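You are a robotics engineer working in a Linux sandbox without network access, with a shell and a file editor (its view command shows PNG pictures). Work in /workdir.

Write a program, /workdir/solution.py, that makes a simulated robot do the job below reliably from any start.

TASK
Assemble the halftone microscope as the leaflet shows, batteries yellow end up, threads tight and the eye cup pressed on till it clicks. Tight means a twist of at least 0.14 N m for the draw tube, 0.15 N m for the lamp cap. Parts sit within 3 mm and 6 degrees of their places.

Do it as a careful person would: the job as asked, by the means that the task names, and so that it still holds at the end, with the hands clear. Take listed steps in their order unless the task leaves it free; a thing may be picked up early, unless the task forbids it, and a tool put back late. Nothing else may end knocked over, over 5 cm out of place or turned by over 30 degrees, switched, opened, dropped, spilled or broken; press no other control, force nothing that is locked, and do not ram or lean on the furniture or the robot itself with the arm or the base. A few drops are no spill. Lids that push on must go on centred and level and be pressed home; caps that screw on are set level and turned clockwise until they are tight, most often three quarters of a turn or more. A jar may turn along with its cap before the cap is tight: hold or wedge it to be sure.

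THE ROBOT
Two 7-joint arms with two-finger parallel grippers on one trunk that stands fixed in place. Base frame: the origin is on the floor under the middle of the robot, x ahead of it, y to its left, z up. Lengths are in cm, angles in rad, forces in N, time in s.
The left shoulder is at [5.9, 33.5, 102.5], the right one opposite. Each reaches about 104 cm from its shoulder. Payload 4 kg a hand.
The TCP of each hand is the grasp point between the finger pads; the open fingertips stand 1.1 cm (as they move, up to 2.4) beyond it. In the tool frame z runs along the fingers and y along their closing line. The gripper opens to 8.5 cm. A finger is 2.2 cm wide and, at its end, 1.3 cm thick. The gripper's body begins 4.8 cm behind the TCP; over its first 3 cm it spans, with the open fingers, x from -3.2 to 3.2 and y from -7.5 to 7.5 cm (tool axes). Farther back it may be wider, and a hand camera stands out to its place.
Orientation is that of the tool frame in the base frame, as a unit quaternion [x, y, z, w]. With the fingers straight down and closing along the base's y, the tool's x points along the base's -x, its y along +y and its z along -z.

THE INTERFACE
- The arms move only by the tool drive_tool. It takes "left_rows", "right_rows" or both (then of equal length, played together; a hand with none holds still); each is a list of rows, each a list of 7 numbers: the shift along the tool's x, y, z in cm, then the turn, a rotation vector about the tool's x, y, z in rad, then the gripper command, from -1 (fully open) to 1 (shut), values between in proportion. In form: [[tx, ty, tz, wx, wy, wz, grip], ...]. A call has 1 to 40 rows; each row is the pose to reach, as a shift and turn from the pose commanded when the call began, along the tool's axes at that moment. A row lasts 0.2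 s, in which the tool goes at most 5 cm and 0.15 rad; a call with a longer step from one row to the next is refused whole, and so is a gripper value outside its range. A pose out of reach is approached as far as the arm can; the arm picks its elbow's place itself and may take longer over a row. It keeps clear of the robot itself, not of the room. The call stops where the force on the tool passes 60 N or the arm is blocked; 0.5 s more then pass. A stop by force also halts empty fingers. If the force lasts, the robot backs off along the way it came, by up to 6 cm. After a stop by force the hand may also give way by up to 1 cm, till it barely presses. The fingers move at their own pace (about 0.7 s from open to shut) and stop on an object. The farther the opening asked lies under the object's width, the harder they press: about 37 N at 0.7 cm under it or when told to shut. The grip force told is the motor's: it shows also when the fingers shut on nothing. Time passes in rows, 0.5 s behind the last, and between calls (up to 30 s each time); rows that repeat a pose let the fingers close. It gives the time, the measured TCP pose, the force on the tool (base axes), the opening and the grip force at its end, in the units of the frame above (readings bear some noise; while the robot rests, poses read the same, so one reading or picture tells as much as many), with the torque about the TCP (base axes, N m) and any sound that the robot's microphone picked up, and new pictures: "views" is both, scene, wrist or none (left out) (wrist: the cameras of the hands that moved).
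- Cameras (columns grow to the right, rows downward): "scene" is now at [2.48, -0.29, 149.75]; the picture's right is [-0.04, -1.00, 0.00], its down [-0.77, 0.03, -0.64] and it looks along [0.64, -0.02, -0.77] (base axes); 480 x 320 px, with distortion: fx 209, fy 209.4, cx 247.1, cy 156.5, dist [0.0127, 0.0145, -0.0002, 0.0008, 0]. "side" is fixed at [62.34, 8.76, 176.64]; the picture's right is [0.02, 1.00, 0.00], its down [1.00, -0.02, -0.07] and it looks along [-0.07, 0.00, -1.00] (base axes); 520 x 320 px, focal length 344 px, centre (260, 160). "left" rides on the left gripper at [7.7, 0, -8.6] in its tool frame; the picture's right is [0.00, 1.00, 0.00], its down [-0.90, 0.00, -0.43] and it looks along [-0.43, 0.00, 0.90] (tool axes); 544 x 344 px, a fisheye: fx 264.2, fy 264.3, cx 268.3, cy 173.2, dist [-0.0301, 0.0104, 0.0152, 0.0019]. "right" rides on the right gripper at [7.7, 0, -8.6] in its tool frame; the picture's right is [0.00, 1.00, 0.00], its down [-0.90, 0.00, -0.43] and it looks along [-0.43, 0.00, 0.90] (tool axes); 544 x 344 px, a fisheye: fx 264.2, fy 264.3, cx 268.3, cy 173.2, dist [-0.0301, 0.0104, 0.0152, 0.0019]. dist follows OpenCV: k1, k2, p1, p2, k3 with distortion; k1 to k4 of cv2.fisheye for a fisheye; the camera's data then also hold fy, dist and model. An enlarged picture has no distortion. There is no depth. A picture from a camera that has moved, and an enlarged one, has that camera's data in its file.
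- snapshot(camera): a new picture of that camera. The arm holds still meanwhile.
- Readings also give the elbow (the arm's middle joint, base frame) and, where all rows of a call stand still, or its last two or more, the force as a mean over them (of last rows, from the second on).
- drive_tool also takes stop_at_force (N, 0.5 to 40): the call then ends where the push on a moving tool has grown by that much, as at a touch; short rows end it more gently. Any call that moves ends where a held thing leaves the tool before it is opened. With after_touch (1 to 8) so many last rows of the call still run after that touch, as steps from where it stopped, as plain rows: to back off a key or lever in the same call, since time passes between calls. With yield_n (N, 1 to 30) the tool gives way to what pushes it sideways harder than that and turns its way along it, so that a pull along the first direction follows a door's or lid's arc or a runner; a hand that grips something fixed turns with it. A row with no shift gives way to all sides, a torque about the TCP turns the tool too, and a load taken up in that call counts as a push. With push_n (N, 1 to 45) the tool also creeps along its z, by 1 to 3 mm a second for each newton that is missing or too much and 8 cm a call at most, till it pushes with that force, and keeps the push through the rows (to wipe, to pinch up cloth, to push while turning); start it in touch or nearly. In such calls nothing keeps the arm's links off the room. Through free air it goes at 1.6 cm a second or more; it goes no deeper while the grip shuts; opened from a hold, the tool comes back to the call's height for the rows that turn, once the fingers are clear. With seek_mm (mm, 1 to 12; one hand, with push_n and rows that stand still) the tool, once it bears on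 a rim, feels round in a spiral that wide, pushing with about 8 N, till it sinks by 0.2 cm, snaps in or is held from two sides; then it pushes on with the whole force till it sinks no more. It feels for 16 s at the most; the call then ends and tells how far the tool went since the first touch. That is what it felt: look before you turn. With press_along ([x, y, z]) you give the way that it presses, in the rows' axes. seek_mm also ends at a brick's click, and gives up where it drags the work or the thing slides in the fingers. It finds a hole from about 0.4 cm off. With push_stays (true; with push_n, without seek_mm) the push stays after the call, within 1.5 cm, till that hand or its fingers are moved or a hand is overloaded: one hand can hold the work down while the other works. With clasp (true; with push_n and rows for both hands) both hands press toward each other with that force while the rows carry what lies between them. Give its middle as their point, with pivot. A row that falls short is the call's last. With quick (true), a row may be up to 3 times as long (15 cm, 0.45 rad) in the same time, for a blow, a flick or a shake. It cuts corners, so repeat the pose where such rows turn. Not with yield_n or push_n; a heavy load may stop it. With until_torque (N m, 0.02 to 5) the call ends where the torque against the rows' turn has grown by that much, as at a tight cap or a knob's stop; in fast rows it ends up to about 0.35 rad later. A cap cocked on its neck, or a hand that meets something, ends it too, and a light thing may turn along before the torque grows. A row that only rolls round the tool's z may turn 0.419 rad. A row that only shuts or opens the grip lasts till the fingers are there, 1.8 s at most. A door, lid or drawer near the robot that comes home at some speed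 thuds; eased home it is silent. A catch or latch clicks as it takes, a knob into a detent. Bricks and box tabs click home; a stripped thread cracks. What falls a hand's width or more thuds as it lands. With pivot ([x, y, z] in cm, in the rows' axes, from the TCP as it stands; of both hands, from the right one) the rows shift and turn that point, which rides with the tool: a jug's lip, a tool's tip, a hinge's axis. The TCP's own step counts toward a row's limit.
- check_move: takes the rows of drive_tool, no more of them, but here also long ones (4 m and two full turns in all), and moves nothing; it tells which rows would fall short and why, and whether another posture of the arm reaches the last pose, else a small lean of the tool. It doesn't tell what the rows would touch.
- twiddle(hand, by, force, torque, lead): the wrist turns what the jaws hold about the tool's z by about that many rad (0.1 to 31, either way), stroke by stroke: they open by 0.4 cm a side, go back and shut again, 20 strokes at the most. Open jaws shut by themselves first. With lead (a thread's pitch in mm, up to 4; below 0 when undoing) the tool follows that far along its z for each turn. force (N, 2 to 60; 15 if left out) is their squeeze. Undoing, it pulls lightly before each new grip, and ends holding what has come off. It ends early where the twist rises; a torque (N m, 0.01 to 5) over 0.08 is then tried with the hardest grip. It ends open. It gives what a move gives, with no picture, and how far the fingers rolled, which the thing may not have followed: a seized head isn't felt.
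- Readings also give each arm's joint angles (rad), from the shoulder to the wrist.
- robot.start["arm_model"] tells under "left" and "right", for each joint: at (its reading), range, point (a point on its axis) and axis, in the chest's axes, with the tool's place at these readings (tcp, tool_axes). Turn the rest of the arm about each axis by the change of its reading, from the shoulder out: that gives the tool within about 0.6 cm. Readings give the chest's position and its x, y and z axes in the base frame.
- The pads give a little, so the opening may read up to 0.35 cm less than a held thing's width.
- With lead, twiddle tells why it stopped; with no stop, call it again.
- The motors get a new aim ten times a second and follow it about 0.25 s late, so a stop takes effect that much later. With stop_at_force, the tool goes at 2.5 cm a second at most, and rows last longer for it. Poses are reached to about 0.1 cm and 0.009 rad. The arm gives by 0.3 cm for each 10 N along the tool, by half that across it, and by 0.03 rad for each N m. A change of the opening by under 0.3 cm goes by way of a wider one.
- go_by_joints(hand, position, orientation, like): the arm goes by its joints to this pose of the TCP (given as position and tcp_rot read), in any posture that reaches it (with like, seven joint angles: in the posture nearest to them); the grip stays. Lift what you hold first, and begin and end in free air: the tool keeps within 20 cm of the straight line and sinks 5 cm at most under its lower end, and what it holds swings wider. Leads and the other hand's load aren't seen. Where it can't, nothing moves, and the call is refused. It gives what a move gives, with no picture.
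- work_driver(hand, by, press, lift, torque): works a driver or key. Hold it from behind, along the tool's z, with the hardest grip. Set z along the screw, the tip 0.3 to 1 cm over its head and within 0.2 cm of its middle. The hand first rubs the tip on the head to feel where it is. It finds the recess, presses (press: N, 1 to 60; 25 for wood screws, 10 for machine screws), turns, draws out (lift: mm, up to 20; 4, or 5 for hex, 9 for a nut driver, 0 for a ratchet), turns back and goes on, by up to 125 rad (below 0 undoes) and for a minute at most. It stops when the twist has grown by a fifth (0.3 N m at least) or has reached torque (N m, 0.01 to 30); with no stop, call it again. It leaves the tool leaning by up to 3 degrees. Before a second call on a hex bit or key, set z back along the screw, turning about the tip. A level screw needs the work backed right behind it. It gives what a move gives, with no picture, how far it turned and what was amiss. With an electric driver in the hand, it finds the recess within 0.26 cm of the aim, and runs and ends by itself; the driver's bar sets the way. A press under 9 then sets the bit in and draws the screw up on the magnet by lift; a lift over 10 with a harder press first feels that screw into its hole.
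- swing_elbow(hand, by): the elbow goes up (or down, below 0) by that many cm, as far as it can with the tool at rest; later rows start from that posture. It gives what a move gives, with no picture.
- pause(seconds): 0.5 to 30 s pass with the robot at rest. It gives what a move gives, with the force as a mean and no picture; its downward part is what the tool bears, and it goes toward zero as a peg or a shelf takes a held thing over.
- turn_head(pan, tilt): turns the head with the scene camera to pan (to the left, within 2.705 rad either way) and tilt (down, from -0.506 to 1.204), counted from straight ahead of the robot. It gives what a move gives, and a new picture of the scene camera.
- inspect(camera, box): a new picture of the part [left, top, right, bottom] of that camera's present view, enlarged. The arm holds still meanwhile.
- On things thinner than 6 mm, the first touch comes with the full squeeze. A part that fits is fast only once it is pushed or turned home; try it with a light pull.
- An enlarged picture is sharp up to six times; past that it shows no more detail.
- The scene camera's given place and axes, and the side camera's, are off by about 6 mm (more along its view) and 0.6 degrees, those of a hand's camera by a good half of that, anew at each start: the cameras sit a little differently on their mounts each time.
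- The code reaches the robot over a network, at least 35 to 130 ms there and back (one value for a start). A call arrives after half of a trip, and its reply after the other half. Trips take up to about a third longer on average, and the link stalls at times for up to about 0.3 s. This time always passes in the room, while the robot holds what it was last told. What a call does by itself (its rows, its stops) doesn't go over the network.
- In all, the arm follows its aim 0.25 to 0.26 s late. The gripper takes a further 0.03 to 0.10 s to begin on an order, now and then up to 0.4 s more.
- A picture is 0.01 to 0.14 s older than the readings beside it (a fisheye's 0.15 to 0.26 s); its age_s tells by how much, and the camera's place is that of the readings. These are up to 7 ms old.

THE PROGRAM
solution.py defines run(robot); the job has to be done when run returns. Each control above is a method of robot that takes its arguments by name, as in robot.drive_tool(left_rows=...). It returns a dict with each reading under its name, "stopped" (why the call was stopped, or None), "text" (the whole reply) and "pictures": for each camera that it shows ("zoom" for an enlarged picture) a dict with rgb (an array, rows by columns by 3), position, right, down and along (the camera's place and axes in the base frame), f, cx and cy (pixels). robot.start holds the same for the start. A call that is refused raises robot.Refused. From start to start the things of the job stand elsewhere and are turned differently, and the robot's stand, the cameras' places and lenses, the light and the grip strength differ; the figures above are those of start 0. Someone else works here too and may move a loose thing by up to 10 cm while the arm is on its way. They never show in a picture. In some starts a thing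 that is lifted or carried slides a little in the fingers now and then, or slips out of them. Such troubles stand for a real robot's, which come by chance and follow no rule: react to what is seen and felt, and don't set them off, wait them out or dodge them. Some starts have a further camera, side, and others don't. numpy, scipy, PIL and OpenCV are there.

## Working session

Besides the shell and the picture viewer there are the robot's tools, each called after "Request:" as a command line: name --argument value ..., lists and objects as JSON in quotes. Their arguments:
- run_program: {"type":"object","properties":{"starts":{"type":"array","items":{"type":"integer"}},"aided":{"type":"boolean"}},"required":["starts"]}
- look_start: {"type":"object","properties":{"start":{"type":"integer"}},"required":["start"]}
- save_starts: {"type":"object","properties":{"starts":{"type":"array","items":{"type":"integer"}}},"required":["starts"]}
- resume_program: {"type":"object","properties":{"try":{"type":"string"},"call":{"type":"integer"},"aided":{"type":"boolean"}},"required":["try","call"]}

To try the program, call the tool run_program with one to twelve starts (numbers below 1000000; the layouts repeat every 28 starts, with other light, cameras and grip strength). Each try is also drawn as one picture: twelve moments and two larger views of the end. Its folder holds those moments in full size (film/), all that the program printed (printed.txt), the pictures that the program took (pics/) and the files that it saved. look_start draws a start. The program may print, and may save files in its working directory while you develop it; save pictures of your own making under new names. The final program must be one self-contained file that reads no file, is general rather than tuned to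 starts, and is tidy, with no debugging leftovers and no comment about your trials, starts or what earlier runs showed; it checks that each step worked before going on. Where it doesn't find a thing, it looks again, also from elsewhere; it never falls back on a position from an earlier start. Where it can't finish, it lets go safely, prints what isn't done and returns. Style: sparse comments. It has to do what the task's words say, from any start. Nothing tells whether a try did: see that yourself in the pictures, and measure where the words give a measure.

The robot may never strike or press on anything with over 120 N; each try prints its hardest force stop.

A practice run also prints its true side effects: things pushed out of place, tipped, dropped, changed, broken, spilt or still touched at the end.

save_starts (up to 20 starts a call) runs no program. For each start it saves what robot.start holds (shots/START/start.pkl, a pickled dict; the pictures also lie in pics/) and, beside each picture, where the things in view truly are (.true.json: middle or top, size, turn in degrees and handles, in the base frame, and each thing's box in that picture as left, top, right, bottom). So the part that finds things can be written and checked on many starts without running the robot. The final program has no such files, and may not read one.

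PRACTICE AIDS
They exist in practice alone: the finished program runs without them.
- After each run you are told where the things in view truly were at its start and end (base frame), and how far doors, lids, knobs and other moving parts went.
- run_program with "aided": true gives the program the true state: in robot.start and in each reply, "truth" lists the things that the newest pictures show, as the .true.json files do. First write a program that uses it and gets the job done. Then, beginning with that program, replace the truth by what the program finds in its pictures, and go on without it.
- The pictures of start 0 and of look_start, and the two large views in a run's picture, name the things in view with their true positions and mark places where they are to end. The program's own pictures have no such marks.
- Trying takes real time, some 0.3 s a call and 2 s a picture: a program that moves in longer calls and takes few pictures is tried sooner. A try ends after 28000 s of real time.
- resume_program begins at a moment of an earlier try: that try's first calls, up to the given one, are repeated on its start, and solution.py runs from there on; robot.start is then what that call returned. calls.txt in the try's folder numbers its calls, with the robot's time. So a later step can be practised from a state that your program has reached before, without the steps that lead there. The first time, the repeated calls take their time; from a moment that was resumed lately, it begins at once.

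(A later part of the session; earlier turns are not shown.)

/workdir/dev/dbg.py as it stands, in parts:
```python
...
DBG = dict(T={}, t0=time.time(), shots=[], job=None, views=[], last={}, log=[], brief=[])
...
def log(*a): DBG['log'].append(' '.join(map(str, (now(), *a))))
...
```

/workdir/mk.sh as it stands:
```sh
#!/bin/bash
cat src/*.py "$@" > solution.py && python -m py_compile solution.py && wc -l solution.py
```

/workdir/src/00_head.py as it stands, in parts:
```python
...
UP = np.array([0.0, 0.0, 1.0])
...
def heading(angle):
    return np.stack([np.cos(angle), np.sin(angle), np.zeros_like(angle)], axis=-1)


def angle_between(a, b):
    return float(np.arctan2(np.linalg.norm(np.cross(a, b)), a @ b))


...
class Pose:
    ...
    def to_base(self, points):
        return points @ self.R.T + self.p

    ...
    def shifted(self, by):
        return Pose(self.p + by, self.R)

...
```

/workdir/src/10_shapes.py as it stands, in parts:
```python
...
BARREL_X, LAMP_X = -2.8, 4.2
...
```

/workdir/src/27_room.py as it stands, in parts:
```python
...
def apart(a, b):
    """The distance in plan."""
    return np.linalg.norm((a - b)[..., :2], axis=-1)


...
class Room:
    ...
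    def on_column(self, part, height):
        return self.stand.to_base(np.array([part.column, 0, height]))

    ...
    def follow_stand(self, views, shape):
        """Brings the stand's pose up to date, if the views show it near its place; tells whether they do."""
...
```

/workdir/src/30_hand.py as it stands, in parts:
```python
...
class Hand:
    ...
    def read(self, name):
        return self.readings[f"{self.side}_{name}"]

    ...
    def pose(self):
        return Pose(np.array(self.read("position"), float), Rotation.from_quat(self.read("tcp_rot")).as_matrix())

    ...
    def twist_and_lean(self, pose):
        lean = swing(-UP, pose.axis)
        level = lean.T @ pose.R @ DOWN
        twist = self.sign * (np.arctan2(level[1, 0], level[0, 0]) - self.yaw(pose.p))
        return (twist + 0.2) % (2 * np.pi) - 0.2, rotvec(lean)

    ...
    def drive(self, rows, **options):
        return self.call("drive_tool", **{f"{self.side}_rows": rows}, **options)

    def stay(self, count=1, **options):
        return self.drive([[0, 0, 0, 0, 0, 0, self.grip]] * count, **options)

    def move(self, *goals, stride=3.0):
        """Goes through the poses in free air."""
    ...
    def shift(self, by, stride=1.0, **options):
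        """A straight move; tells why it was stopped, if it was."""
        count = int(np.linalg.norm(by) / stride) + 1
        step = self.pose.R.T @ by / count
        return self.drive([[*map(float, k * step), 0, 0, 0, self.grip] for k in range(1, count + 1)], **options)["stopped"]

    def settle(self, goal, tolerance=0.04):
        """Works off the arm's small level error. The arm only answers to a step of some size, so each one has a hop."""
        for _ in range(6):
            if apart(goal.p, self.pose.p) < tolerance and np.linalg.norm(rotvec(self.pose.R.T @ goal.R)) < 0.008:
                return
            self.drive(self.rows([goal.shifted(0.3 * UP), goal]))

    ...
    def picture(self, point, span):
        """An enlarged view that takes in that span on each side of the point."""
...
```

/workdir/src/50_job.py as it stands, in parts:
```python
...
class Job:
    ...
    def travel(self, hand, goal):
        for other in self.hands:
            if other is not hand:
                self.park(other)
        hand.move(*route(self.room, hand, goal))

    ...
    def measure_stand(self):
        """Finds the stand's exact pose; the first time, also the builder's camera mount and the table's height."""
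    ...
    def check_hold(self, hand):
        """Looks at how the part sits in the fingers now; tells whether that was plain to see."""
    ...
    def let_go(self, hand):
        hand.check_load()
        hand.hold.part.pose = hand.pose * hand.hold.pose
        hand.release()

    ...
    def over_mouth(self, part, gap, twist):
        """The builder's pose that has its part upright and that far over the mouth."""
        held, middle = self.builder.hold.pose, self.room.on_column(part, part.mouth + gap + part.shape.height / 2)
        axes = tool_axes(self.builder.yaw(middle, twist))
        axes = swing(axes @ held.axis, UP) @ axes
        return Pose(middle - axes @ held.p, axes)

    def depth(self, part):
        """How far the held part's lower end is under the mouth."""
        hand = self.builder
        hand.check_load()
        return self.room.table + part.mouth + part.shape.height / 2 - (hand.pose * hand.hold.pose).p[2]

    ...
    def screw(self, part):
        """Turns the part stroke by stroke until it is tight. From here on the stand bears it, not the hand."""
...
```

Request:
run_program --starts '[8,15,18,13]' --aided true

```text
start 8: the program ran to its end; ended at 1647 s after 888 calls; force stops 0; side effects: none; picture: runs/021_start8/film.png
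truly, at the start (base frame, cm): microscope stand middle [62.2, -30.4, 79.8], turned -174.0 degrees; objective lens middle [51.8, -6.1, 75.6], turned -150.0 degrees; spacer ring middle [50.1, -26.0, 74.7], turned -77.0 degrees; scale ring middle [67.4, -12.5, 74.7], turned -51.0 degrees; eyepiece middle [59.0, -12.7, 75.4], turned -170.0 degrees; lamp battery middle [48.4, -18.0, 76.5], turned 9.0 degrees; lamp battery middle [63.3, -6.4, 77.4], turned 102.0 degrees; draw tube middle [55.3, 20.4, 77.3], turned 173.0 degrees; eye cup middle [61.3, -19.2, 75.0], turned -55.0 degrees; lamp cap middle [47.6, 18.7, 75.9], turned 155.0 degrees; microscope parts board middle [58.3, 6.5, 75.5], turned -82.0 degrees
truly, at the end (base frame, cm): microscope stand middle [59.8, -27.6, 79.8], turned -147.0 degrees; objective lens middle [62.2, -26.0, 78.3], turned -141.0 degrees; spacer ring middle [62.2, -26.0, 79.7], turned -57.0 degrees; scale ring middle [62.2, -26.0, 81.1], turned -38.0 degrees; eyepiece middle [62.2, -26.1, 85.6], turned -103.0 degrees; lamp battery middle [56.3, -29.9, 83.3], turned 5.0 degrees; lamp battery middle [56.3, -29.8, 78.3], turned 112.0 degrees; draw tube middle [62.2, -26.1, 83.2], turned -28.0 degrees; eye cup middle [62.2, -26.1, 87.9], turned -13.0 degrees; lamp cap middle [56.3, -29.8, 85.8], turned -90.0 degrees
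truly, parts that move: plate cleaner flip lid turns from 0 (shut) to 140 (open) degrees: 125 at the start, 125 to 125 on the way, 125 at the end
 172 ** objective lens: the right hand was stopped: stopped in row 1 (right hand): the held thing left the tool; the commanded pose is now the measured one
 174 ** objective lens: the objective lens is not where it was
 293   seat objective lens False None None home err [ 14.57 -17.79   3.65] tilt 180/0
 825 identify [ 61.05 -29.21  76.05] 0.24 False
 838 identify [47.6  18.64 75.85] 0.66 False
 966 identify [ 61.48 -19.19  75.05] 0.10 True
 966 ** eye cup: the eye cup is not where it was
1086   seat eye cup False None None home err [ -1.83 -11.2   12.95] tilt 0/0
1306   hold second battery [ 0.  -0.   0.7] tip 0.00 met 0.57 err [ 0.03 -0.09 -0.03] tilt 1/0
1647 end: loose 0, grip 21.6, twists ['36:0.30', '36:0.17'], real 1577 s cpu 381

start 15: the program ran to its end; ended at 1318 s after 731 calls; force stops 0; side effects: none; picture: runs/021_start15/film.png
truly, at the start (base frame, cm): microscope stand middle [74.1, -26.5, 79.8], turned -121.0 degrees; objective lens middle [58.8, 22.1, 75.6], turned 161.0 degrees; spacer ring middle [61.9, -14.2, 74.7], turned -53.0 degrees; scale ring middle [78.2, -7.9, 74.7], turned -160.0 degrees; eyepiece middle [66.0, 20.2, 76.9], turned -14.0 degrees; lamp battery middle [74.7, 25.7, 76.5], turned 12.0 degrees; lamp battery middle [63.0, 4.8, 77.4], turned 144.0 degrees; draw tube middle [81.6, 11.8, 76.4], turned 110.0 degrees; eye cup middle [60.3, -3.1, 75.9], turned 163.0 degrees; lamp cap middle [60.2, 10.3, 75.9], turned -16.0 degrees; microscope parts board middle [69.0, 9.0, 75.5], turned -90.0 degrees
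truly, at the end (base frame, cm): microscope stand middle [69.2, -29.5, 79.8], turned -142.0 degrees; objective lens middle [71.5, -27.8, 78.3], turned -164.0 degrees; spacer ring middle [71.4, -27.8, 79.7], turned -111.0 degrees; scale ring middle [71.5, -27.8, 81.1], turned 100.0 degrees; eyepiece middle [71.5, -27.7, 85.6], turned -70.0 degrees; lamp battery middle [65.9, -32.1, 83.3], turned -94.0 degrees; lamp battery middle [65.9, -32.1, 78.3], turned 112.0 degrees; draw tube middle [71.4, -27.7, 83.2], turned -109.0 degrees; eye cup middle [71.5, -27.7, 87.9], turned 160.0 degrees; lamp cap middle [65.9, -32.1, 85.8], turned 6.0 degrees
truly, parts that move: plate cleaner flip lid turns from 0 (shut) to 140 (open) degrees: 125 at the start, 125 to 125 on the way, 125 at the end
 265   hold objective lens [0.   0.   0.35] tip 0.00 met 0.80 err [-0.02 -0.06 -0.1 ] tilt 0/0
 745   hold eyepiece [-0.    0.    0.02] tip 0.00 met 0.49 err [ 0.03 -0.   -0.02] tilt 0/0
 787   hold eyepiece [-0.    0.    1.01] tip 0.00 met 0.79 err [-0.01 -0.04 -0.01] tilt 1/0
 869 ** eye cup: the right hand did not get where it was sent
1318 end: loose 0, grip 28.3, twists ['10:0.41', '19:0.36'], real 1173 s cpu 227

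start 18: the program ran to its end; ended at 1275 s after 728 calls; force stops 0; side effects: none; picture: runs/021_start18/film.png
truly, at the start (base frame, cm): microscope stand middle [63.7, -25.6, 79.8], turned 4.0 degrees; objective lens middle [57.8, 10.8, 75.6], turned -115.0 degrees; spacer ring middle [75.7, -20.2, 74.7], turned -104.0 degrees; scale ring middle [76.7, 3.1, 74.7], turned 107.0 degrees; eyepiece middle [52.2, 3.9, 76.0], turned -158.0 degrees; lamp battery middle [52.4, -1.8, 76.5], turned 121.0 degrees; lamp battery middle [67.3, 21.6, 74.7], turned -180.0 degrees; draw tube middle [73.8, 27.1, 76.4], turned -41.0 degrees; eye cup middle [63.3, -12.9, 75.0], turned -109.0 degrees; lamp cap middle [78.3, -4.3, 75.0], turned 129.0 degrees; microscope parts board middle [64.0, 4.0, 75.5], turned -90.0 degrees
truly, at the end (base frame, cm): microscope stand middle [63.6, -26.2, 79.8], turned -2.0 degrees; objective lens middle [60.8, -26.1, 78.3], turned -156.0 degrees; spacer ring middle [60.8, -26.1, 79.7], turned 146.0 degrees; scale ring middle [60.8, -26.1, 81.1], turned 81.0 degrees; eyepiece middle [60.8, -26.1, 85.6], turned -151.0 degrees; lamp battery middle [67.8, -26.3, 78.3], turned 95.0 degrees; lamp battery middle [67.8, -26.4, 83.3], turned 43.0 degrees; draw tube middle [60.8, -26.1, 83.2], turned 82.0 degrees; eye cup middle [60.8, -26.1, 87.9], turned -69.0 degrees; lamp cap middle [67.8, -26.4, 85.8], turned -124.0 degrees
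truly, parts that move: plate cleaner flip lid turns from 0 (shut) to 140 (open) degrees: 125 at the start, 125 to 125 on the way, 125 at the end
1275 end: loose 0, grip 36.3, twists ['11:0.38', '18:0.38'], real 1164 s cpu 250

start 13: the program ran to its end; ended at 1371 s after 733 calls; force stops 0; side effects: none; picture: runs/021_start13/film.png
truly, at the start (base frame, cm): microscope stand middle [60.8, -28.1, 79.8], turned 104.0 degrees; objective lens middle [57.8, 2.7, 75.6], turned -78.0 degrees; spacer ring middle [62.8, -16.2, 74.7], turned -7.0 degrees; scale ring middle [63.3, -5.9, 75.6], turned -128.0 degrees; eyepiece middle [52.1, 27.5, 75.4], turned 8.0 degrees; lamp battery middle [65.1, 24.2, 76.5], turned 76.0 degrees; lamp battery middle [63.2, 3.5, 77.4], turned -115.0 degrees; draw tube middle [72.8, -23.9, 76.4], turned 14.0 degrees; eye cup middle [78.3, 0.4, 75.0], turned 105.0 degrees; lamp cap middle [75.7, 21.7, 75.0], turned 93.0 degrees; microscope parts board middle [62.8, 8.3, 75.5], turned -91.0 degrees
truly, at the end (base frame, cm): microscope stand middle [60.1, -28.5, 79.8], turned 92.0 degrees; objective lens middle [60.3, -31.3, 78.3], turned -109.0 degrees; spacer ring middle [60.3, -31.3, 79.7], turned 21.0 degrees; scale ring middle [60.3, -31.3, 81.1], turned -22.0 degrees; eyepiece middle [60.2, -31.3, 85.6], turned -92.0 degrees; lamp battery middle [59.9, -24.3, 78.3], turned -9.0 degrees; lamp battery middle [60.0, -24.3, 83.3], turned -137.0 degrees; draw tube middle [60.3, -31.3, 83.2], turned -180.0 degrees; eye cup middle [60.2, -31.3, 87.9], turned 92.0 degrees; lamp cap middle [60.0, -24.3, 85.8], turned 21.0 degrees
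truly, parts that move: plate cleaner flip lid turns from 0 (shut) to 140 (open) degrees: 125 at the start, 125 to 125 on the way, 125 at the end
 759   hold eye cup [-0.02 -0.   -0.07] tip 0.00 met 0.49 err [-0.03  0.03 -0.18] tilt 1/0
1371 end: loose 0, grip 28.4, twists ['10:0.35', '36:0.26'], real 1210 s cpu 210
```

```bash
cd /workdir && cut -c1-330 runs/021_start8/log.txt | grep -v "took\|  hold" | head -120
```

```text
  70 map 16 stand [ 62.54 -30.3   74.  ] board [58.35  7.14 74.  ] leaflet [86.86 11.23 84.19]
 113 stand [ 62.28 -30.36  74.05] err [0.08 0.04 0.05] tilt 0/0 [ 0.14  0.23 -0.19]
 113 parts objec(52,-6 0.69) space(50,-26 0.74) scale(68,-12 0.79) draw (55,20 0.61) eyepi(61,-28 0.39) eye c(61,-19 0.82) first(63,-6 0.40) secon(49,-18 0.56) lamp (48,19 0.61)
 157 objective lens at [51.88 -6.06 75.65] err [0.08 0.04 0.05] tilt 0/0
 172    ! right drive_tool ['stopped in row 1 (right hand): the held thing left the tool; the commanded pose is now the measured one'] 
 172 ** objective lens: the right hand was stopped: stopped in row 1 (right hand): the held thing left the tool; the commanded pose is now the measured one
 174 ** objective lens: the objective lens is not where it was
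 229 map 16 stand [ 62.36 -30.35  74.05] board [58.38  6.57 74.05] leaflet [86.86 10.48 84.24]
 257 stand [ 62.34 -30.34  74.05] err [0.14 0.06 0.05] tilt 0/0 [ 0.14  0.23 -0.19]
 257 parts objec(51,-12 0.64) space(50,-26 0.73) scale(67,-12 0.78) draw (55,20 0.64) eyepi(61,-29 0.43) eye c(61,-19 0.85) first(63,-6 0.40) secon(49,-18 0.51) lamp (48,19 0.60)
 293   seat objective lens False None None home err [ 14.57 -17.79   3.65] tilt 180/0
 306 objective lens at [ 50.57 -12.28  74.75] err [0.07 0.02 0.05] tilt 180/0
 337    touch [ 0.    0.02 -0.08] F [-0.4, -0.6, -0.1]
 340    ! right drive_tool ['the right tool went since the first touch: [-0.13, -0.05, -0.73]', 'stopped in row 3 (right hand): it sank and bears again, or is held from two sides; the commanded pose is now the measured one'] 
 340    seek [-0.17 -0.01 -0.83] F [-0.8, 0.4, -0.3]
 351   seat objective lens True [0.03 0.04 0.17] tilt 0.02 home err [-0.    0.01  0.05] tilt 180/0
 363 spacer ring at [ 50.12 -26.01  74.75] err [ 0.02 -0.01  0.05] tilt 0/0
 394    touch [ 0.    0.03 -0.9 ] F [-0.9, -0.3, 0.4]
 406   seat spacer ring True [-0.01  0.01  0.1 ] tilt 0.01 home err [ 0.06 -0.01  0.05] tilt 0/0
 418 scale ring at [ 67.43 -12.5   74.75] err [ 0.03 -0.    0.05] tilt 0/0
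 449    touch [ 0.03 -0.03 -0.3 ] F [-0.4, 0.3, 0.6]
 459    ! right drive_tool ['the right tool went since the first touch: [-0.16, -0.4, 0.04]', 'stopped in row 3 (right hand): it sank and bears again, or is held from two sides; the commanded pose is now the measured one'] 
 459    seek [-0.15 -0.38 -0.66] F [-1.6, -2.3, 0.8]
 471   stand True [-0.16 -0.31 -0.  ] err [0.04 0.04 0.05] tilt 0/0
 471   seat scale ring True [ 0.    0.01 -0.  ] tilt 0.01 home err [ 0.03 -0.04  0.05] tilt 0/0
 502 mount left [-0.17 -0.02 -0.27] [ -5.3  -10.19  -3.71]
 526 draw tube at [55.4  20.38 77.35] err [ 0.1  -0.02  0.05] tilt 0/0
 572 draw tube at [53.8  11.04 77.35] err [0.1  0.04 0.05] tilt 0/0
 606    touch [-0.05  0.08 -0.2 ] F [-1.0, 0.0, 0.8]
 623    ! right drive_tool ['the right tool went since the first touch: [-0.17, -0.04, -0.08]'] 
 623    seek [-0.25  0.03 -0.27] F [-8.2, 6.1, 8.3]
 795    twists z 85.39 23 23 13 16 13 22 25 8 13 28 26 30 23 19 18 16 15 14 13 23 30 34 28 31 25 20 16 10 10 14 26 37 33 31 27 24
 809   stand True [0.02 0.4  0.  ] err [0.07 0.01 0.05] tilt 0/0
 809   seat draw tube True [0.   0.04 0.07] tilt 0.01 home err [ 0.06 -0.01  0.05] tilt 0/0
 825 identify [ 61.05 -29.21  76.05] 0.24 False
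 838 identify [47.6  18.64 75.85] 0.66 False
 847 eyepiece at [ 59.03 -12.7   75.48] err [ 0.03 -0.    0.08] tilt 90/90
 908 eyepiece at [54.77 -5.38 76.95] err [0.07 0.02 0.05] tilt 0/0
 940    touch [-0.01 -0.02 -1.88] F [-0.6, -0.7, -1.1]
 954   seat eyepiece True [ 0.01  0.01 -0.03] tilt 0.00 home err [-0.02  0.02  0.15] tilt 0/0
 966 identify [ 61.48 -19.19  75.05] 0.10 True
 966 ** eye cup: the eye cup is not where it was
1021 map 16 stand [ 62.24 -30.28  74.05] board [58.37  6.59 74.05] leaflet [86.86 10.48 84.24]
1062 stand [ 62.2  -30.28  74.05] err [0.1  0.02 0.05] tilt 0/0 [ 0.14  0.23 -0.19]
1062 parts eye c(67,-19 0.82) first(63,-6 0.44) secon(49,-18 0.49) lamp (48,19 0.62)
1086   seat eye cup False None None home err [ -1.83 -11.2   12.95] tilt 0/0
1105 eye cup at [ 66.9  -19.3   75.05] err [ 0.1  -0.    0.05] tilt 0/0
1137    ! right drive_tool ['heard: snap'] 
1137    touch [ 0.01  0.05 -0.83] F [0.1, -0.9, 0.7]
1154    ! right drive_tool ['the right tool went since the first touch: [0.12, 0.01, -0.05]'] 
1154    seek [ 0.11  0.04 -0.89] F [-7.7, -6.6, 9.5]
1156    hard [ 0.24 -0.01 -1.45] F [-7.9, -5.0, 15.0]
1168   stand True [ 0.07 -0.07 -0.  ] err [0.07 0.04 0.05] tilt 0/0
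1168   seat eye cup True [ 0.01 -0.01 -0.03] tilt 0.00 home err [0.06 0.01 0.05] tilt 0/0
1181 first battery at [63.4  -6.37 77.45] err [0.1  0.03 0.05] tilt 0/0
1213    touch [ 0.05 -0.06 -2.1 ] F [-3.1, -0.5, 0.8]
1232    ! right drive_tool ['the right tool went since the first touch: [-0.66, 0.17, 0.04]'] 
1232    seek [-0.54  0.15 -3.54] F [2.9, 5.3, 4.4]
1243   stand False [0. 0. 0.] err [ 0.76 -1.26  0.05] tilt 0/0
1263   stand True [-0.67  1.36  0.  ] err [0.09 0.1  0.05] tilt 0/0
1263 stand [ 61.59 -29.    74.05] err [0.09 0.1  0.05] tilt 0/0 [ 0.14  0.23 -0.19]
1263   seat first battery True None None home err [0.01 0.24 0.05] tilt 0/0
1287 second battery at [ 48.46 -18.    76.55] err [ 0.06 -0.    0.05] tilt 0/0
1303   stand True [ 0.04 -0.1   0.  ] err [0.13 0.   0.05] tilt 0/0
1317    touch [ 0.04 -0.04 -0.13] F [-1.2, -0.2, 0.4]
1338    ! right drive_tool ['the right tool went since the first touch: [-0.47, 0.06, 0.0]'] 
1338    seek [-0.48  0.08 -4.21] F [-9.1, 0.7, 9.4]
1350   stand True [-0.77  1.05  0.  ] err [0.06 0.05 0.05] tilt 0/0
1350   seat second battery True [-0.03 -0.02  0.04] tilt 0.01 home err [0.03 0.06 0.05] tilt 0/0
1377 lamp cap at [47.69 18.67 76.  ] err [ 0.09 -0.03  0.1 ] tilt 0/0
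1414    touch [-0.01 -0.08 -0.46] F [-0.1, 0.3, 0.6]
1431    ! right drive_tool ['the right tool went since the first touch: [-0.51, -0.28, -0.12]'] 
1431    seek [-0.53 -0.32 -0.59] F [-4.0, 4.2, 9.4]
1598    twists z 87.94 18 13 14 15 12 13 14 18 22 21 21 17 15 9 8 15 23 19 18 24 20 17 12 11 6 10 14 25 25 19 18 20 15 14 14 21
1612   stand True [-1.01  0.49  0.  ] err [0.08 0.02 0.05] tilt 0/0
1612   seat lamp cap True [-0.    0.02  0.03] tilt 0.01 home err [ 0.05 -0.06  0.05] tilt 0/0
1639   seat eye cup True [ 0.   -0.02 -0.04] tilt 0.00 home err [0.03 0.05 0.05] tilt 0/0
1647 end: loose 0, grip 21.6, twists ['36:0.30', '36:0.17'], real 1577 s cpu 381
```

```bash
cd /workdir && for s in 15 18 13; do echo == $s; grep "twists\|stand\|\*\*\|did not\|reach" runs/021_start$s/log.txt | cut -c1-260; done; grep -h "seek\|touch" runs/021_start1[583]/log.txt | grep -v "!" | cut -c1-80 | paste - - | head -30
```

```text
== 15
  50 map 16 stand [ 74.36 -26.57  74.  ] board [68.52  8.98 74.  ] leaflet [103.12  -1.75  84.19]
  94 stand [ 74.04 -26.54  74.  ] err [-0.06 -0.04 -0.  ] tilt 0/0 [-0.03 -0.14 -0.88]
 157   stand True [ 1.16 -0.69  0.  ] err [-0.09 -0.02 -0.  ] tilt 0/0
 157 stand [ 68.81 -27.82  74.  ] err [-0.09 -0.02 -0.  ] tilt 0/0 [-0.03 -0.14 -0.88]
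 305   stand True [-0.08  0.35 -0.  ] err [ 0.02  0.06 -0.  ] tilt 0/0
 694    twists z 85.71 10 22 18 23 22 26 41 49 50 38
 705   stand True [-0.02  0.65  0.  ] err [-0.02 -0.01 -0.  ] tilt 0/0
 869 ** eye cup: the right hand did not get where it was sent
 961   stand True [ 0.48 -1.32 -0.  ] err [-0.13  0.02 -0.  ] tilt 0/0
1047   stand True [ 0.08  0.06 -0.  ] err [-0.05  0.08 -0.  ] tilt 0/0
1276    twists z 88.31 19 15 22 19 21 24 26 31 28 26 30 22 31 32 37 34 33 41 37
1289   stand True [ 0.01 -1.49  0.  ] err [-0.03  0.02 -0.  ] tilt 0/0
1318 end: loose 0, grip 28.3, twists ['10:0.41', '19:0.36'], real 1173 s cpu 227
== 18
  51 map 16 stand [ 63.62 -25.36  74.  ] board [64.28  4.24 74.  ] leaflet [97.55  1.42 84.19]
  95 stand [ 63.72 -25.57  73.92] err [ 0.02  0.03 -0.08] tilt 0/0 [-0.23 -0.03  0.03]
 422   stand True [-0.47 -0.26  0.  ] err [ 0.04  0.   -0.08] tilt 0/0
 666    twists z 85.67 23 23 26 23 22 14 5 43 45 49 47
 677   stand True [-0.6   0.36  0.  ] err [-0.   -0.01 -0.08] tilt 0/0
 748   stand True [-0.27  0.23 -0.  ] err [ 0.03 -0.06 -0.08] tilt 0/0
 867   stand True [ 0.39 -0.66 -0.  ] err [-0.02 -0.33 -0.08] tilt 0/0
 964   stand True [0.02 0.55 0.  ] err [-0.    0.22 -0.08] tilt 0/0
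1068   stand True [-0.01 -0.17 -0.  ] err [ 0.02  0.04 -0.08] tilt 0/0
1234    twists z 88.39 16 17 13 24 33 24 25 28 23 30 29 28 33 34 39 33 40 44
1246   stand True [ 0.89 -0.85 -0.  ] err [ 0.01 -0.01 -0.08] tilt 0/0
1275 end: loose 0, grip 36.3, twists ['11:0.38', '18:0.38'], real 1164 s cpu 250
== 13
  58 map 16 stand [ 60.63 -28.13  74.  ] board [62.6   8.05 74.  ] leaflet [104.86   6.78  84.19]
 103 stand [ 60.77 -28.05  73.87] err [-0.03  0.05 -0.13] tilt 0/0 [-0.1  -0.15  0.36]
 203   stand True [-0.25 -0.31  0.  ] err [ 0.02  0.05 -0.13] tilt 0/0
 267   stand True [-0.14 -0.27 -0.  ] err [-0.05  0.   -0.13] tilt 0/0
 534    twists z 85.38 3 20 23 22 23 23 34 40 38 41
 547   stand True [ 0.24 -0.43  0.  ] err [ 0.09  0.02 -0.13] tilt 0/0
 721   stand True [ 0.09 -0.05 -0.  ] err [ 0.13  0.03 -0.13] tilt 0/0
 806   stand True [-0.12  0.04 -0.  ] err [ 0.01  0.06 -0.13] tilt 0/0
 855   stand True [ 0.11 -0.1  -0.  ] err [ 0.12 -0.04 -0.13] tilt 0/0
 935   stand True [-0.13  0.07  0.  ] err [-0.01  0.03 -0.13] tilt 0/0
1329    twists z 87.89 14 15 11 16 11 15 19 17 29 21 25 25 24 32 22 26 26 22 21 19 25 32 30 26 26 27 22 13 11 23 30 36 25 24 26 19
1343   stand True [-0.36  0.43  0.  ] err [ 0.05 -0.03 -0.13] tilt 0/0
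1371 end: loose 0, grip 28.4, twists ['10:0.35', '36:0.26'], real 1210 s cpu 210
 183    touch [ 0.03 -0.05 -0.29] F [0.3, -0.5, -1.0]	 192    seek [-0.38 -0.33 -0.48] F [-3.0, -2.3, 0.5]
 246    touch [ 0.01  0.03 -0.45] F [-0.8, -1.4, -0.1]	 256    seek [-0.24 -0.24 -0.39] F [-1.0, -2.6, 1.4]
 314    touch [-0.   -0.09 -0.68] F [0.3, 0.6, 0.1]	 375    touch [-0.02 -0.01 -0.29] F [0.8, -0.1, 0.4]
 392    seek [-0.07 -0.39 -0.4 ] F [-3.9, 1.9, 8.1]	 688    touch [ 0.05 -0.02 -0.23] F [-0.2, 0.4, 0.0]
 707    seek [-0.34 -0.1  -1.96] F [5.1, 0.8, 7.0]	 823    touch [-0.02 -0.01 -0.83] F [-0.3, 0.3, 0.2]
 841    seek [ 0.01 -0.1  -0.87] F [0.6, 2.6, 6.3]	 951    touch [ 0.   -0.01 -3.35] F [0.6, -0.8, -1.4]
1018    touch [ 0.03 -0.02 -3.61] F [0.4, -0.1, 1.2]	1137    touch [-0.04 -0.02 -0.37] F [0.6, -1.0, 0.7]
1154    seek [-0.26  0.41 -0.43] F [2.5, 6.4, 6.7]	 275    touch [ 0.06 -0.   -0.33] F [0.7, -0.8, -0.8]
 293    seek [-0.07  0.34 -1.04] F [-6.3, -3.2, 7.2]	 344    touch [ 0.04  0.04 -0.79] F [0.1, -0.3, 0.4]
 446    touch [-0.   -0.03 -0.68] F [1.4, 0.5, 1.1]	 549    touch [-0.    0.01 -0.29] F [-0.2, 0.0, 0.6]
 559    seek [-0.33  0.84 -0.3 ] F [3.5, -4.8, 4.0]	 798    touch [ 0.02  0.01 -1.98] F [-0.5, -0.5, 0.4]
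 846    touch [ 0.06  0.02 -0.87] F [0.5, -0.1, 1.8]	 863    seek [ 0.03 -0.07 -0.89] F [5.2, 4.4, 5.9]
 940    touch [ 0.03 -0.   -0.6 ] F [0.1, 0.4, -0.1]	 950    seek [-0.6  -0.52 -3.34] F [5.5, -5.0, 8.9]
1060    touch [-0.05  0.01 -3.35] F [-0.5, -0.7, 0.4]	1127    touch [-0.01 -0.08 -0.45] F [-0.8, -2.3, -3.0]
1136    seek [-0.74 -0.62 -0.38] F [4.2, -4.0, 8.8]	 171    touch [ 0.06 -0.03 -0.52] F [0.2, -0.4, 0.6]
 264    touch [-0.06 -0.01 -0.59] F [-1.1, 0.6, 1.1]	 401    touch [ 0.08 -0.04 -0.22] F [0.1, -0.7, -0.1]
 410    seek [-0.41 -0.35 -0.69] F [-4.2, -1.6, 1.1]	 524    touch [-0.03 -0.04 -0.31] F [-0.5, -0.2, -0.5]
 535    seek [-0.6   0.16 -0.35] F [1.4, 0.4, -0.7]	 726    touch [ 0.04 -0.01 -0.23] F [-0.3, 0.0, -1.0]
 737    seek [-0.28  0.04 -1.92] F [0.6, 2.3, -0.8]	 791    touch [-0.03  0.04 -0.31] F [0.3, -0.8, 0.5]
 793    seek [-0.02  0.04 -0.87] F [-0.1, -0.2, 0.8]	 845    touch [-0.04 -0.03 -0.24] F [1.1, 0.6, -1.3]
 855    seek [ 0.34 -1.43 -3.35] F [10.8, -1.5, 5.4]	 986    touch [-0.03  0.02 -3.28] F [0.4, 0.0, 0.4]
1086    touch [-0.05  0.02 -0.37] F [0.1, 0.4, -0.3]	1099    seek [ 0.88 -0.35 -0.37] F [0.9, -4.7, 6.5]
```

```bash
cd /workdir && grep -n -B6 -A4 "did not get" runs/021_start15/log.txt | cut -c1-250; cat > dev/exp2.py <<'EOF'

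def _wiggle(self, part, way_in, push, twist):
    hand = self.builder
    for k, radius in enumerate((0, 0.1, 0.18, 0.28, 0.36)):
        if self.depth(part) > 0.7 * way_in: return k
        a = np.linspace(0, 2 * np.pi, 13)[1:]
        hand.drive([[radius * np.cos(x), radius * np.sin(x), 0, 0, 0, twist * np.sin(2 * x), 1] for x in a] + [[0, 0, 0, 0, 0, 0, 1]] * 2, push_n=push)
    return 5 if self.depth(part) > 0.7 * way_in else 9
def _guided(self, part, way_in, push):
    hand = self.builder
    for k in range(8):
        if self.depth(part) > 0.7 * way_in: return k
        hand.stay(4, push_n=push)
        if self.depth(part) > 0.7 * way_in: return k + 0.5
        f = hand.pose.R.T @ (np.array(hand.read('ft_force')) * [1, 1, 0]); d = f * min(0.04, 0.1 / np.linalg.norm(f))
        hand.drive([[d[0], d[1], 0, 0, 0, t, 1] for t in (0.1, 0, -0.1, 0)], push_n=push)
    return 9
_make_joint = Job.make_joint
def _joint(self, part):
    hand, room = self.builder, self.room; rng = np.random.default_rng(1)
    way_in = min(part.sunk + part.shape.height, part.shape.height - part.hold)
    if part.name in ('objective lens', 'eyepiece', 'first battery') and not DBG.get(part.name):
        DBG[part.name] = 1; twist = hand.twist_and_lean(hand.pose)[0]; res = []
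        for size in (0.12, 0.12, 0.25):
            off = size * heading(np.array(rng.uniform(0, 6.28)))
            for name, f in (('A4', lambda: _wiggle(self, part, way_in, 4, 0.12)), ('A7', lambda: _wiggle(self, part, way_in, 7, 0.12)),
                            ('N4', lambda: _wiggle(self, part, way_in, 4, 0)), ('G5', lambda: _guided(self, part, way_in, 5))):
                goal = self.over_mouth(part, 0.7, twist).shifted(off); hand.move(goal, stride=1.0); hand.settle(goal)
                hand.shift((self.depth(part) - way_in - 0.3) * UP, 0.15, stop_at_force=3); d0 = self.depth(part)
                k = f(); was = room.on_column(part, 0)
                hand.shift((self.depth(part) + 0.5) * UP, 0.3); hand.move(self.over_mouth(part, 4, twist))
                view = hand.picture(room.stand.to_base(np.array([(BARREL_X + LAMP_X) / 2, 0, 8.0])), 7)
                if not room.follow_stand([view], room.stand_shape):
                    self.measure_stand(); self.travel(hand, self.over_mouth(part, 4, twist))
                self.check_hold(hand)
                log('EXP', part.name[:5], name, size, 'd0 %.2f' % d0, 'k', k, 'drift %.2f' % apart(was, room.on_column(part, 0)), 'tip %.2f' % angle_between(hand.hold.pose.axis, -UP))
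        goal = self.over_mouth(part, 0.7, twist); hand.move(goal, stride=1.0); hand.settle(goal)
    if part.name == 'first battery': raise SystemExit
    hand.shift((self.depth(part) - way_in - 0.3) * UP, 0.15, stop_at_force=3)
    self.debug_sunk(part, 'touch')
    if part.joint == 'thread': self.screw(part)
    else: log('wiggles', _wiggle(self, part, way_in, 8 if part.joint == 'click' else 4, 0.12)); self.debug_sunk(part, 'after')
    part.fast = True
    self.let_go(hand)
Job.make_joint = _joint
_run = run
def run(robot):
    try: _run(robot)
    except SystemExit: pass
EOF
./mk.sh dev/dbg.py dev/exp2.py
```

```text
53- 838   hold eye cup [0.   0.   0.02] tip 0.00 met 0.74 err [ 0.   -0.   -0.02] tilt 0/0
54- 846    ! right drive_tool ['heard: snap'] 
55- 846    touch [ 0.06  0.02 -0.87] F [0.5, -0.1, 1.8]
56- 863    ! right drive_tool ['the right tool went since the first touch: [-0.06, -0.07, 0.0]'] 
57- 863    seek [ 0.03 -0.07 -0.89] F [5.2, 4.4, 5.9]
58- 865    hard [ 0.05 -0.06 -0.93] F [-1.7, 2.6, 20.1]
59: 869 ** eye cup: the right hand did not get where it was sent
60- 883   seat eye cup True [ 0.   -0.02 -0.02] tilt 0.00 home err [-0.06  0.04 -0.  ] tilt 0/0
61- 898 first battery at [62.78  4.76 77.4 ] err [-0.02 -0.04 -0.  ] tilt 0/0
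62- 919   took right slant 0.00 off [-0.   -0.   -0.06] w 1.43/1.44 28.6
63- 928   hold first battery [-0.   -0.    0.05] tip 0.00 met 0.74 err [-0.04  0.01 -0.12] tilt 0/0
1778 solution.py
```

Request:
run_program --starts '[6,12,17]' --aided true

```text
start 6: the program ran to its end; ended at 1782 s after 1283 calls; force stops 0; side effects: ms cell1 is still touched; picture: runs/022_start6/film.png
truly, at the start (base frame, cm): microscope stand middle [63.0, -28.4, 79.8], turned -112.0 degrees; objective lens middle [49.9, 25.2, 74.7], turned -63.0 degrees; spacer ring middle [69.8, -10.8, 74.7], turned 13.0 degrees; scale ring middle [55.8, -4.2, 75.6], turned -63.0 degrees; eyepiece middle [74.4, 10.2, 76.0], turned 53.0 degrees; lamp battery middle [52.0, -14.1, 76.5], turned -105.0 degrees; lamp battery middle [71.9, 20.2, 76.5], turned 51.0 degrees; draw tube middle [59.1, 26.4, 76.4], turned -72.0 degrees; eye cup middle [63.1, -14.5, 75.0], turned 101.0 degrees; lamp cap middle [49.5, 16.6, 75.9], turned -80.0 degrees; microscope parts board middle [59.0, 9.0, 75.5], turned -90.0 degrees
truly, at the end (base frame, cm): microscope stand middle [62.7, -28.0, 79.8], turned -114.0 degrees; objective lens middle [63.8, -25.5, 78.3], turned -41.0 degrees; spacer ring middle [63.9, -25.5, 79.7], turned -27.0 degrees; scale ring middle [63.8, -25.5, 81.1], turned -119.0 degrees; eyepiece middle [63.9, -25.4, 85.6], turned 17.0 degrees; lamp battery middle [52.0, -14.1, 76.5], turned -105.0 degrees; lamp battery middle [61.0, -31.8, 88.8], turned -9.0 degrees; draw tube middle [63.9, -25.4, 83.2], turned 54.0 degrees; eye cup middle [63.9, -25.4, 87.9], turned 90.0 degrees; lamp cap middle [49.5, 16.6, 75.9], turned -80.0 degrees; microscope parts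 board middle [59.0, 9.0, 75.5], turned -90.0 degrees; large printing plate middle [95.6, -52.5, 74.0], turned -90.0 degrees
truly, parts that move: plate cleaner flip lid turns from 0 (shut) to 140 (open) degrees: 125 at the start, 125 to 125 on the way, 125 at the end
1782 end: loose 3, grip 29.4, twists ['3:0.27'], real 1940 s cpu 230

start 12: the program ran to its end; ended at 1713 s after 1159 calls; force stops 0; side effects: ms cell0 is still touched; picture: runs/022_start12/film.png
truly, at the start (base frame, cm): microscope stand middle [60.8, -36.9, 79.8], turned -9.0 degrees; objective lens middle [57.0, 13.7, 75.6], turned -24.0 degrees; spacer ring middle [53.8, 20.9, 74.7], turned 121.0 degrees; scale ring middle [61.1, -10.9, 75.6], turned -23.0 degrees; eyepiece middle [75.9, 5.8, 76.0], turned -180.0 degrees; lamp battery middle [61.2, -15.9, 76.5], turned 89.0 degrees; lamp battery middle [63.6, 18.2, 77.4], turned 118.0 degrees; draw tube middle [78.9, 18.4, 76.4], turned 20.0 degrees; eye cup middle [62.7, -26.5, 75.0], turned -115.0 degrees; lamp cap middle [70.7, -27.1, 75.0], turned -95.0 degrees; microscope parts board middle [63.7, 3.6, 75.5], turned -89.0 degrees
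truly, at the end (base frame, cm): microscope stand middle [61.0, -37.0, 79.8], turned -8.0 degrees; objective lens middle [58.2, -36.6, 78.3], turned -68.0 degrees; spacer ring middle [58.3, -36.6, 79.7], turned -9.0 degrees; scale ring middle [58.2, -36.7, 81.1], turned -13.0 degrees; eyepiece middle [58.3, -36.6, 85.6], turned 151.0 degrees; lamp battery middle [65.2, -37.5, 88.9], turned 73.0 degrees; lamp battery middle [63.6, 18.2, 77.4], turned 118.0 degrees; draw tube middle [58.3, -36.6, 83.2], turned 148.0 degrees; eye cup middle [58.3, -36.6, 87.9], turned -92.0 degrees; lamp cap middle [70.7, -27.1, 75.0], turned -95.0 degrees; microscope parts board middle [63.7, 3.6, 75.5], turned -89.0 degrees; large printing plate middle [100.6, -57.5, 74.0], turned -90.0 degrees
 716   hold draw tube [-0.   -0.    0.32] tip 0.00 met 0.66 err [-0.   -0.03  0.06] tilt 0/0
1713 end: loose 3, grip 32.8, twists ['6:0.22'], real 1809 s cpu 253

start 17: the program ran to its end; ended at 2076 s after 1446 calls; force stops 0; side effects: ms cell1 is still touched; picture: runs/022_start17/film.png
truly, at the start (base frame, cm): microscope stand middle [58.0, -29.6, 79.8], turned 103.0 degrees; objective lens middle [68.2, -24.6, 74.7], turned 139.0 degrees; spacer ring middle [73.1, -13.1, 74.7], turned 99.0 degrees; scale ring middle [63.3, -6.5, 75.6], turned -160.0 degrees; eyepiece middle [65.6, 19.6, 76.9], turned -49.0 degrees; lamp battery middle [69.3, 13.0, 77.4], turned 144.0 degrees; lamp battery middle [72.8, -30.3, 76.5], turned 134.0 degrees; draw tube middle [60.4, 1.3, 77.3], turned 73.0 degrees; eye cup middle [66.8, 1.5, 75.9], turned -79.0 degrees; lamp cap middle [61.7, 11.1, 75.9], turned -134.0 degrees; microscope parts board middle [69.8,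 4.7, 75.5], turned -92.0 degrees
truly, at the end (base frame, cm): microscope stand middle [57.8, -29.6, 79.8], turned 101.0 degrees; objective lens middle [58.4, -32.4, 78.3], turned 145.0 degrees; spacer ring middle [58.3, -32.4, 79.7], turned 160.0 degrees; scale ring middle [58.3, -32.3, 81.1], turned 168.0 degrees; eyepiece middle [58.3, -32.4, 85.6], turned -43.0 degrees; lamp battery middle [69.3, 13.0, 77.4], turned 144.0 degrees; lamp battery middle [57.1, -25.4, 88.9], turned 131.0 degrees; draw tube middle [58.3, -32.4, 83.2], turned -147.0 degrees; eye cup middle [58.3, -32.4, 87.9], turned -109.0 degrees; lamp cap middle [61.7, 11.0, 75.9], turned -134.0 degrees; microscope parts board middle [69.8, 4.7, 75.5], turned -92.0 degrees
truly, parts that move: plate cleaner flip lid turns from 0 (shut) to 140 (open) degrees: 125 at the start, 125 to 125 on the way, 125 at the end
 370   hold objective lens [-0.    0.    0.32] tip 0.00 met 0.80 err [ 0.03  0.03 -0.03] tilt 1/1
 554 ** scale ring: the fingers missed the scale ring
 564 identify [63.28 -6.49 75.56] 0.10 True
 564 ** scale ring: the scale ring is not where it was
 690   seat scale ring False None None home err [-11.39 -26.97   5.46] tilt 0/0
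1038 ** eyepiece: the right hand was stopped: stopped in row 1 (right hand): the held thing left the tool; the commanded pose is now the measured one
1040 ** eyepiece: the eyepiece is not where it was
1158   seat eyepiece False None None home err [  3.49 -29.14  10.16] tilt 90/0
2076 end: loose 3, grip 44.6, twists ['6:0.21'], real 2542 s cpu 320
```

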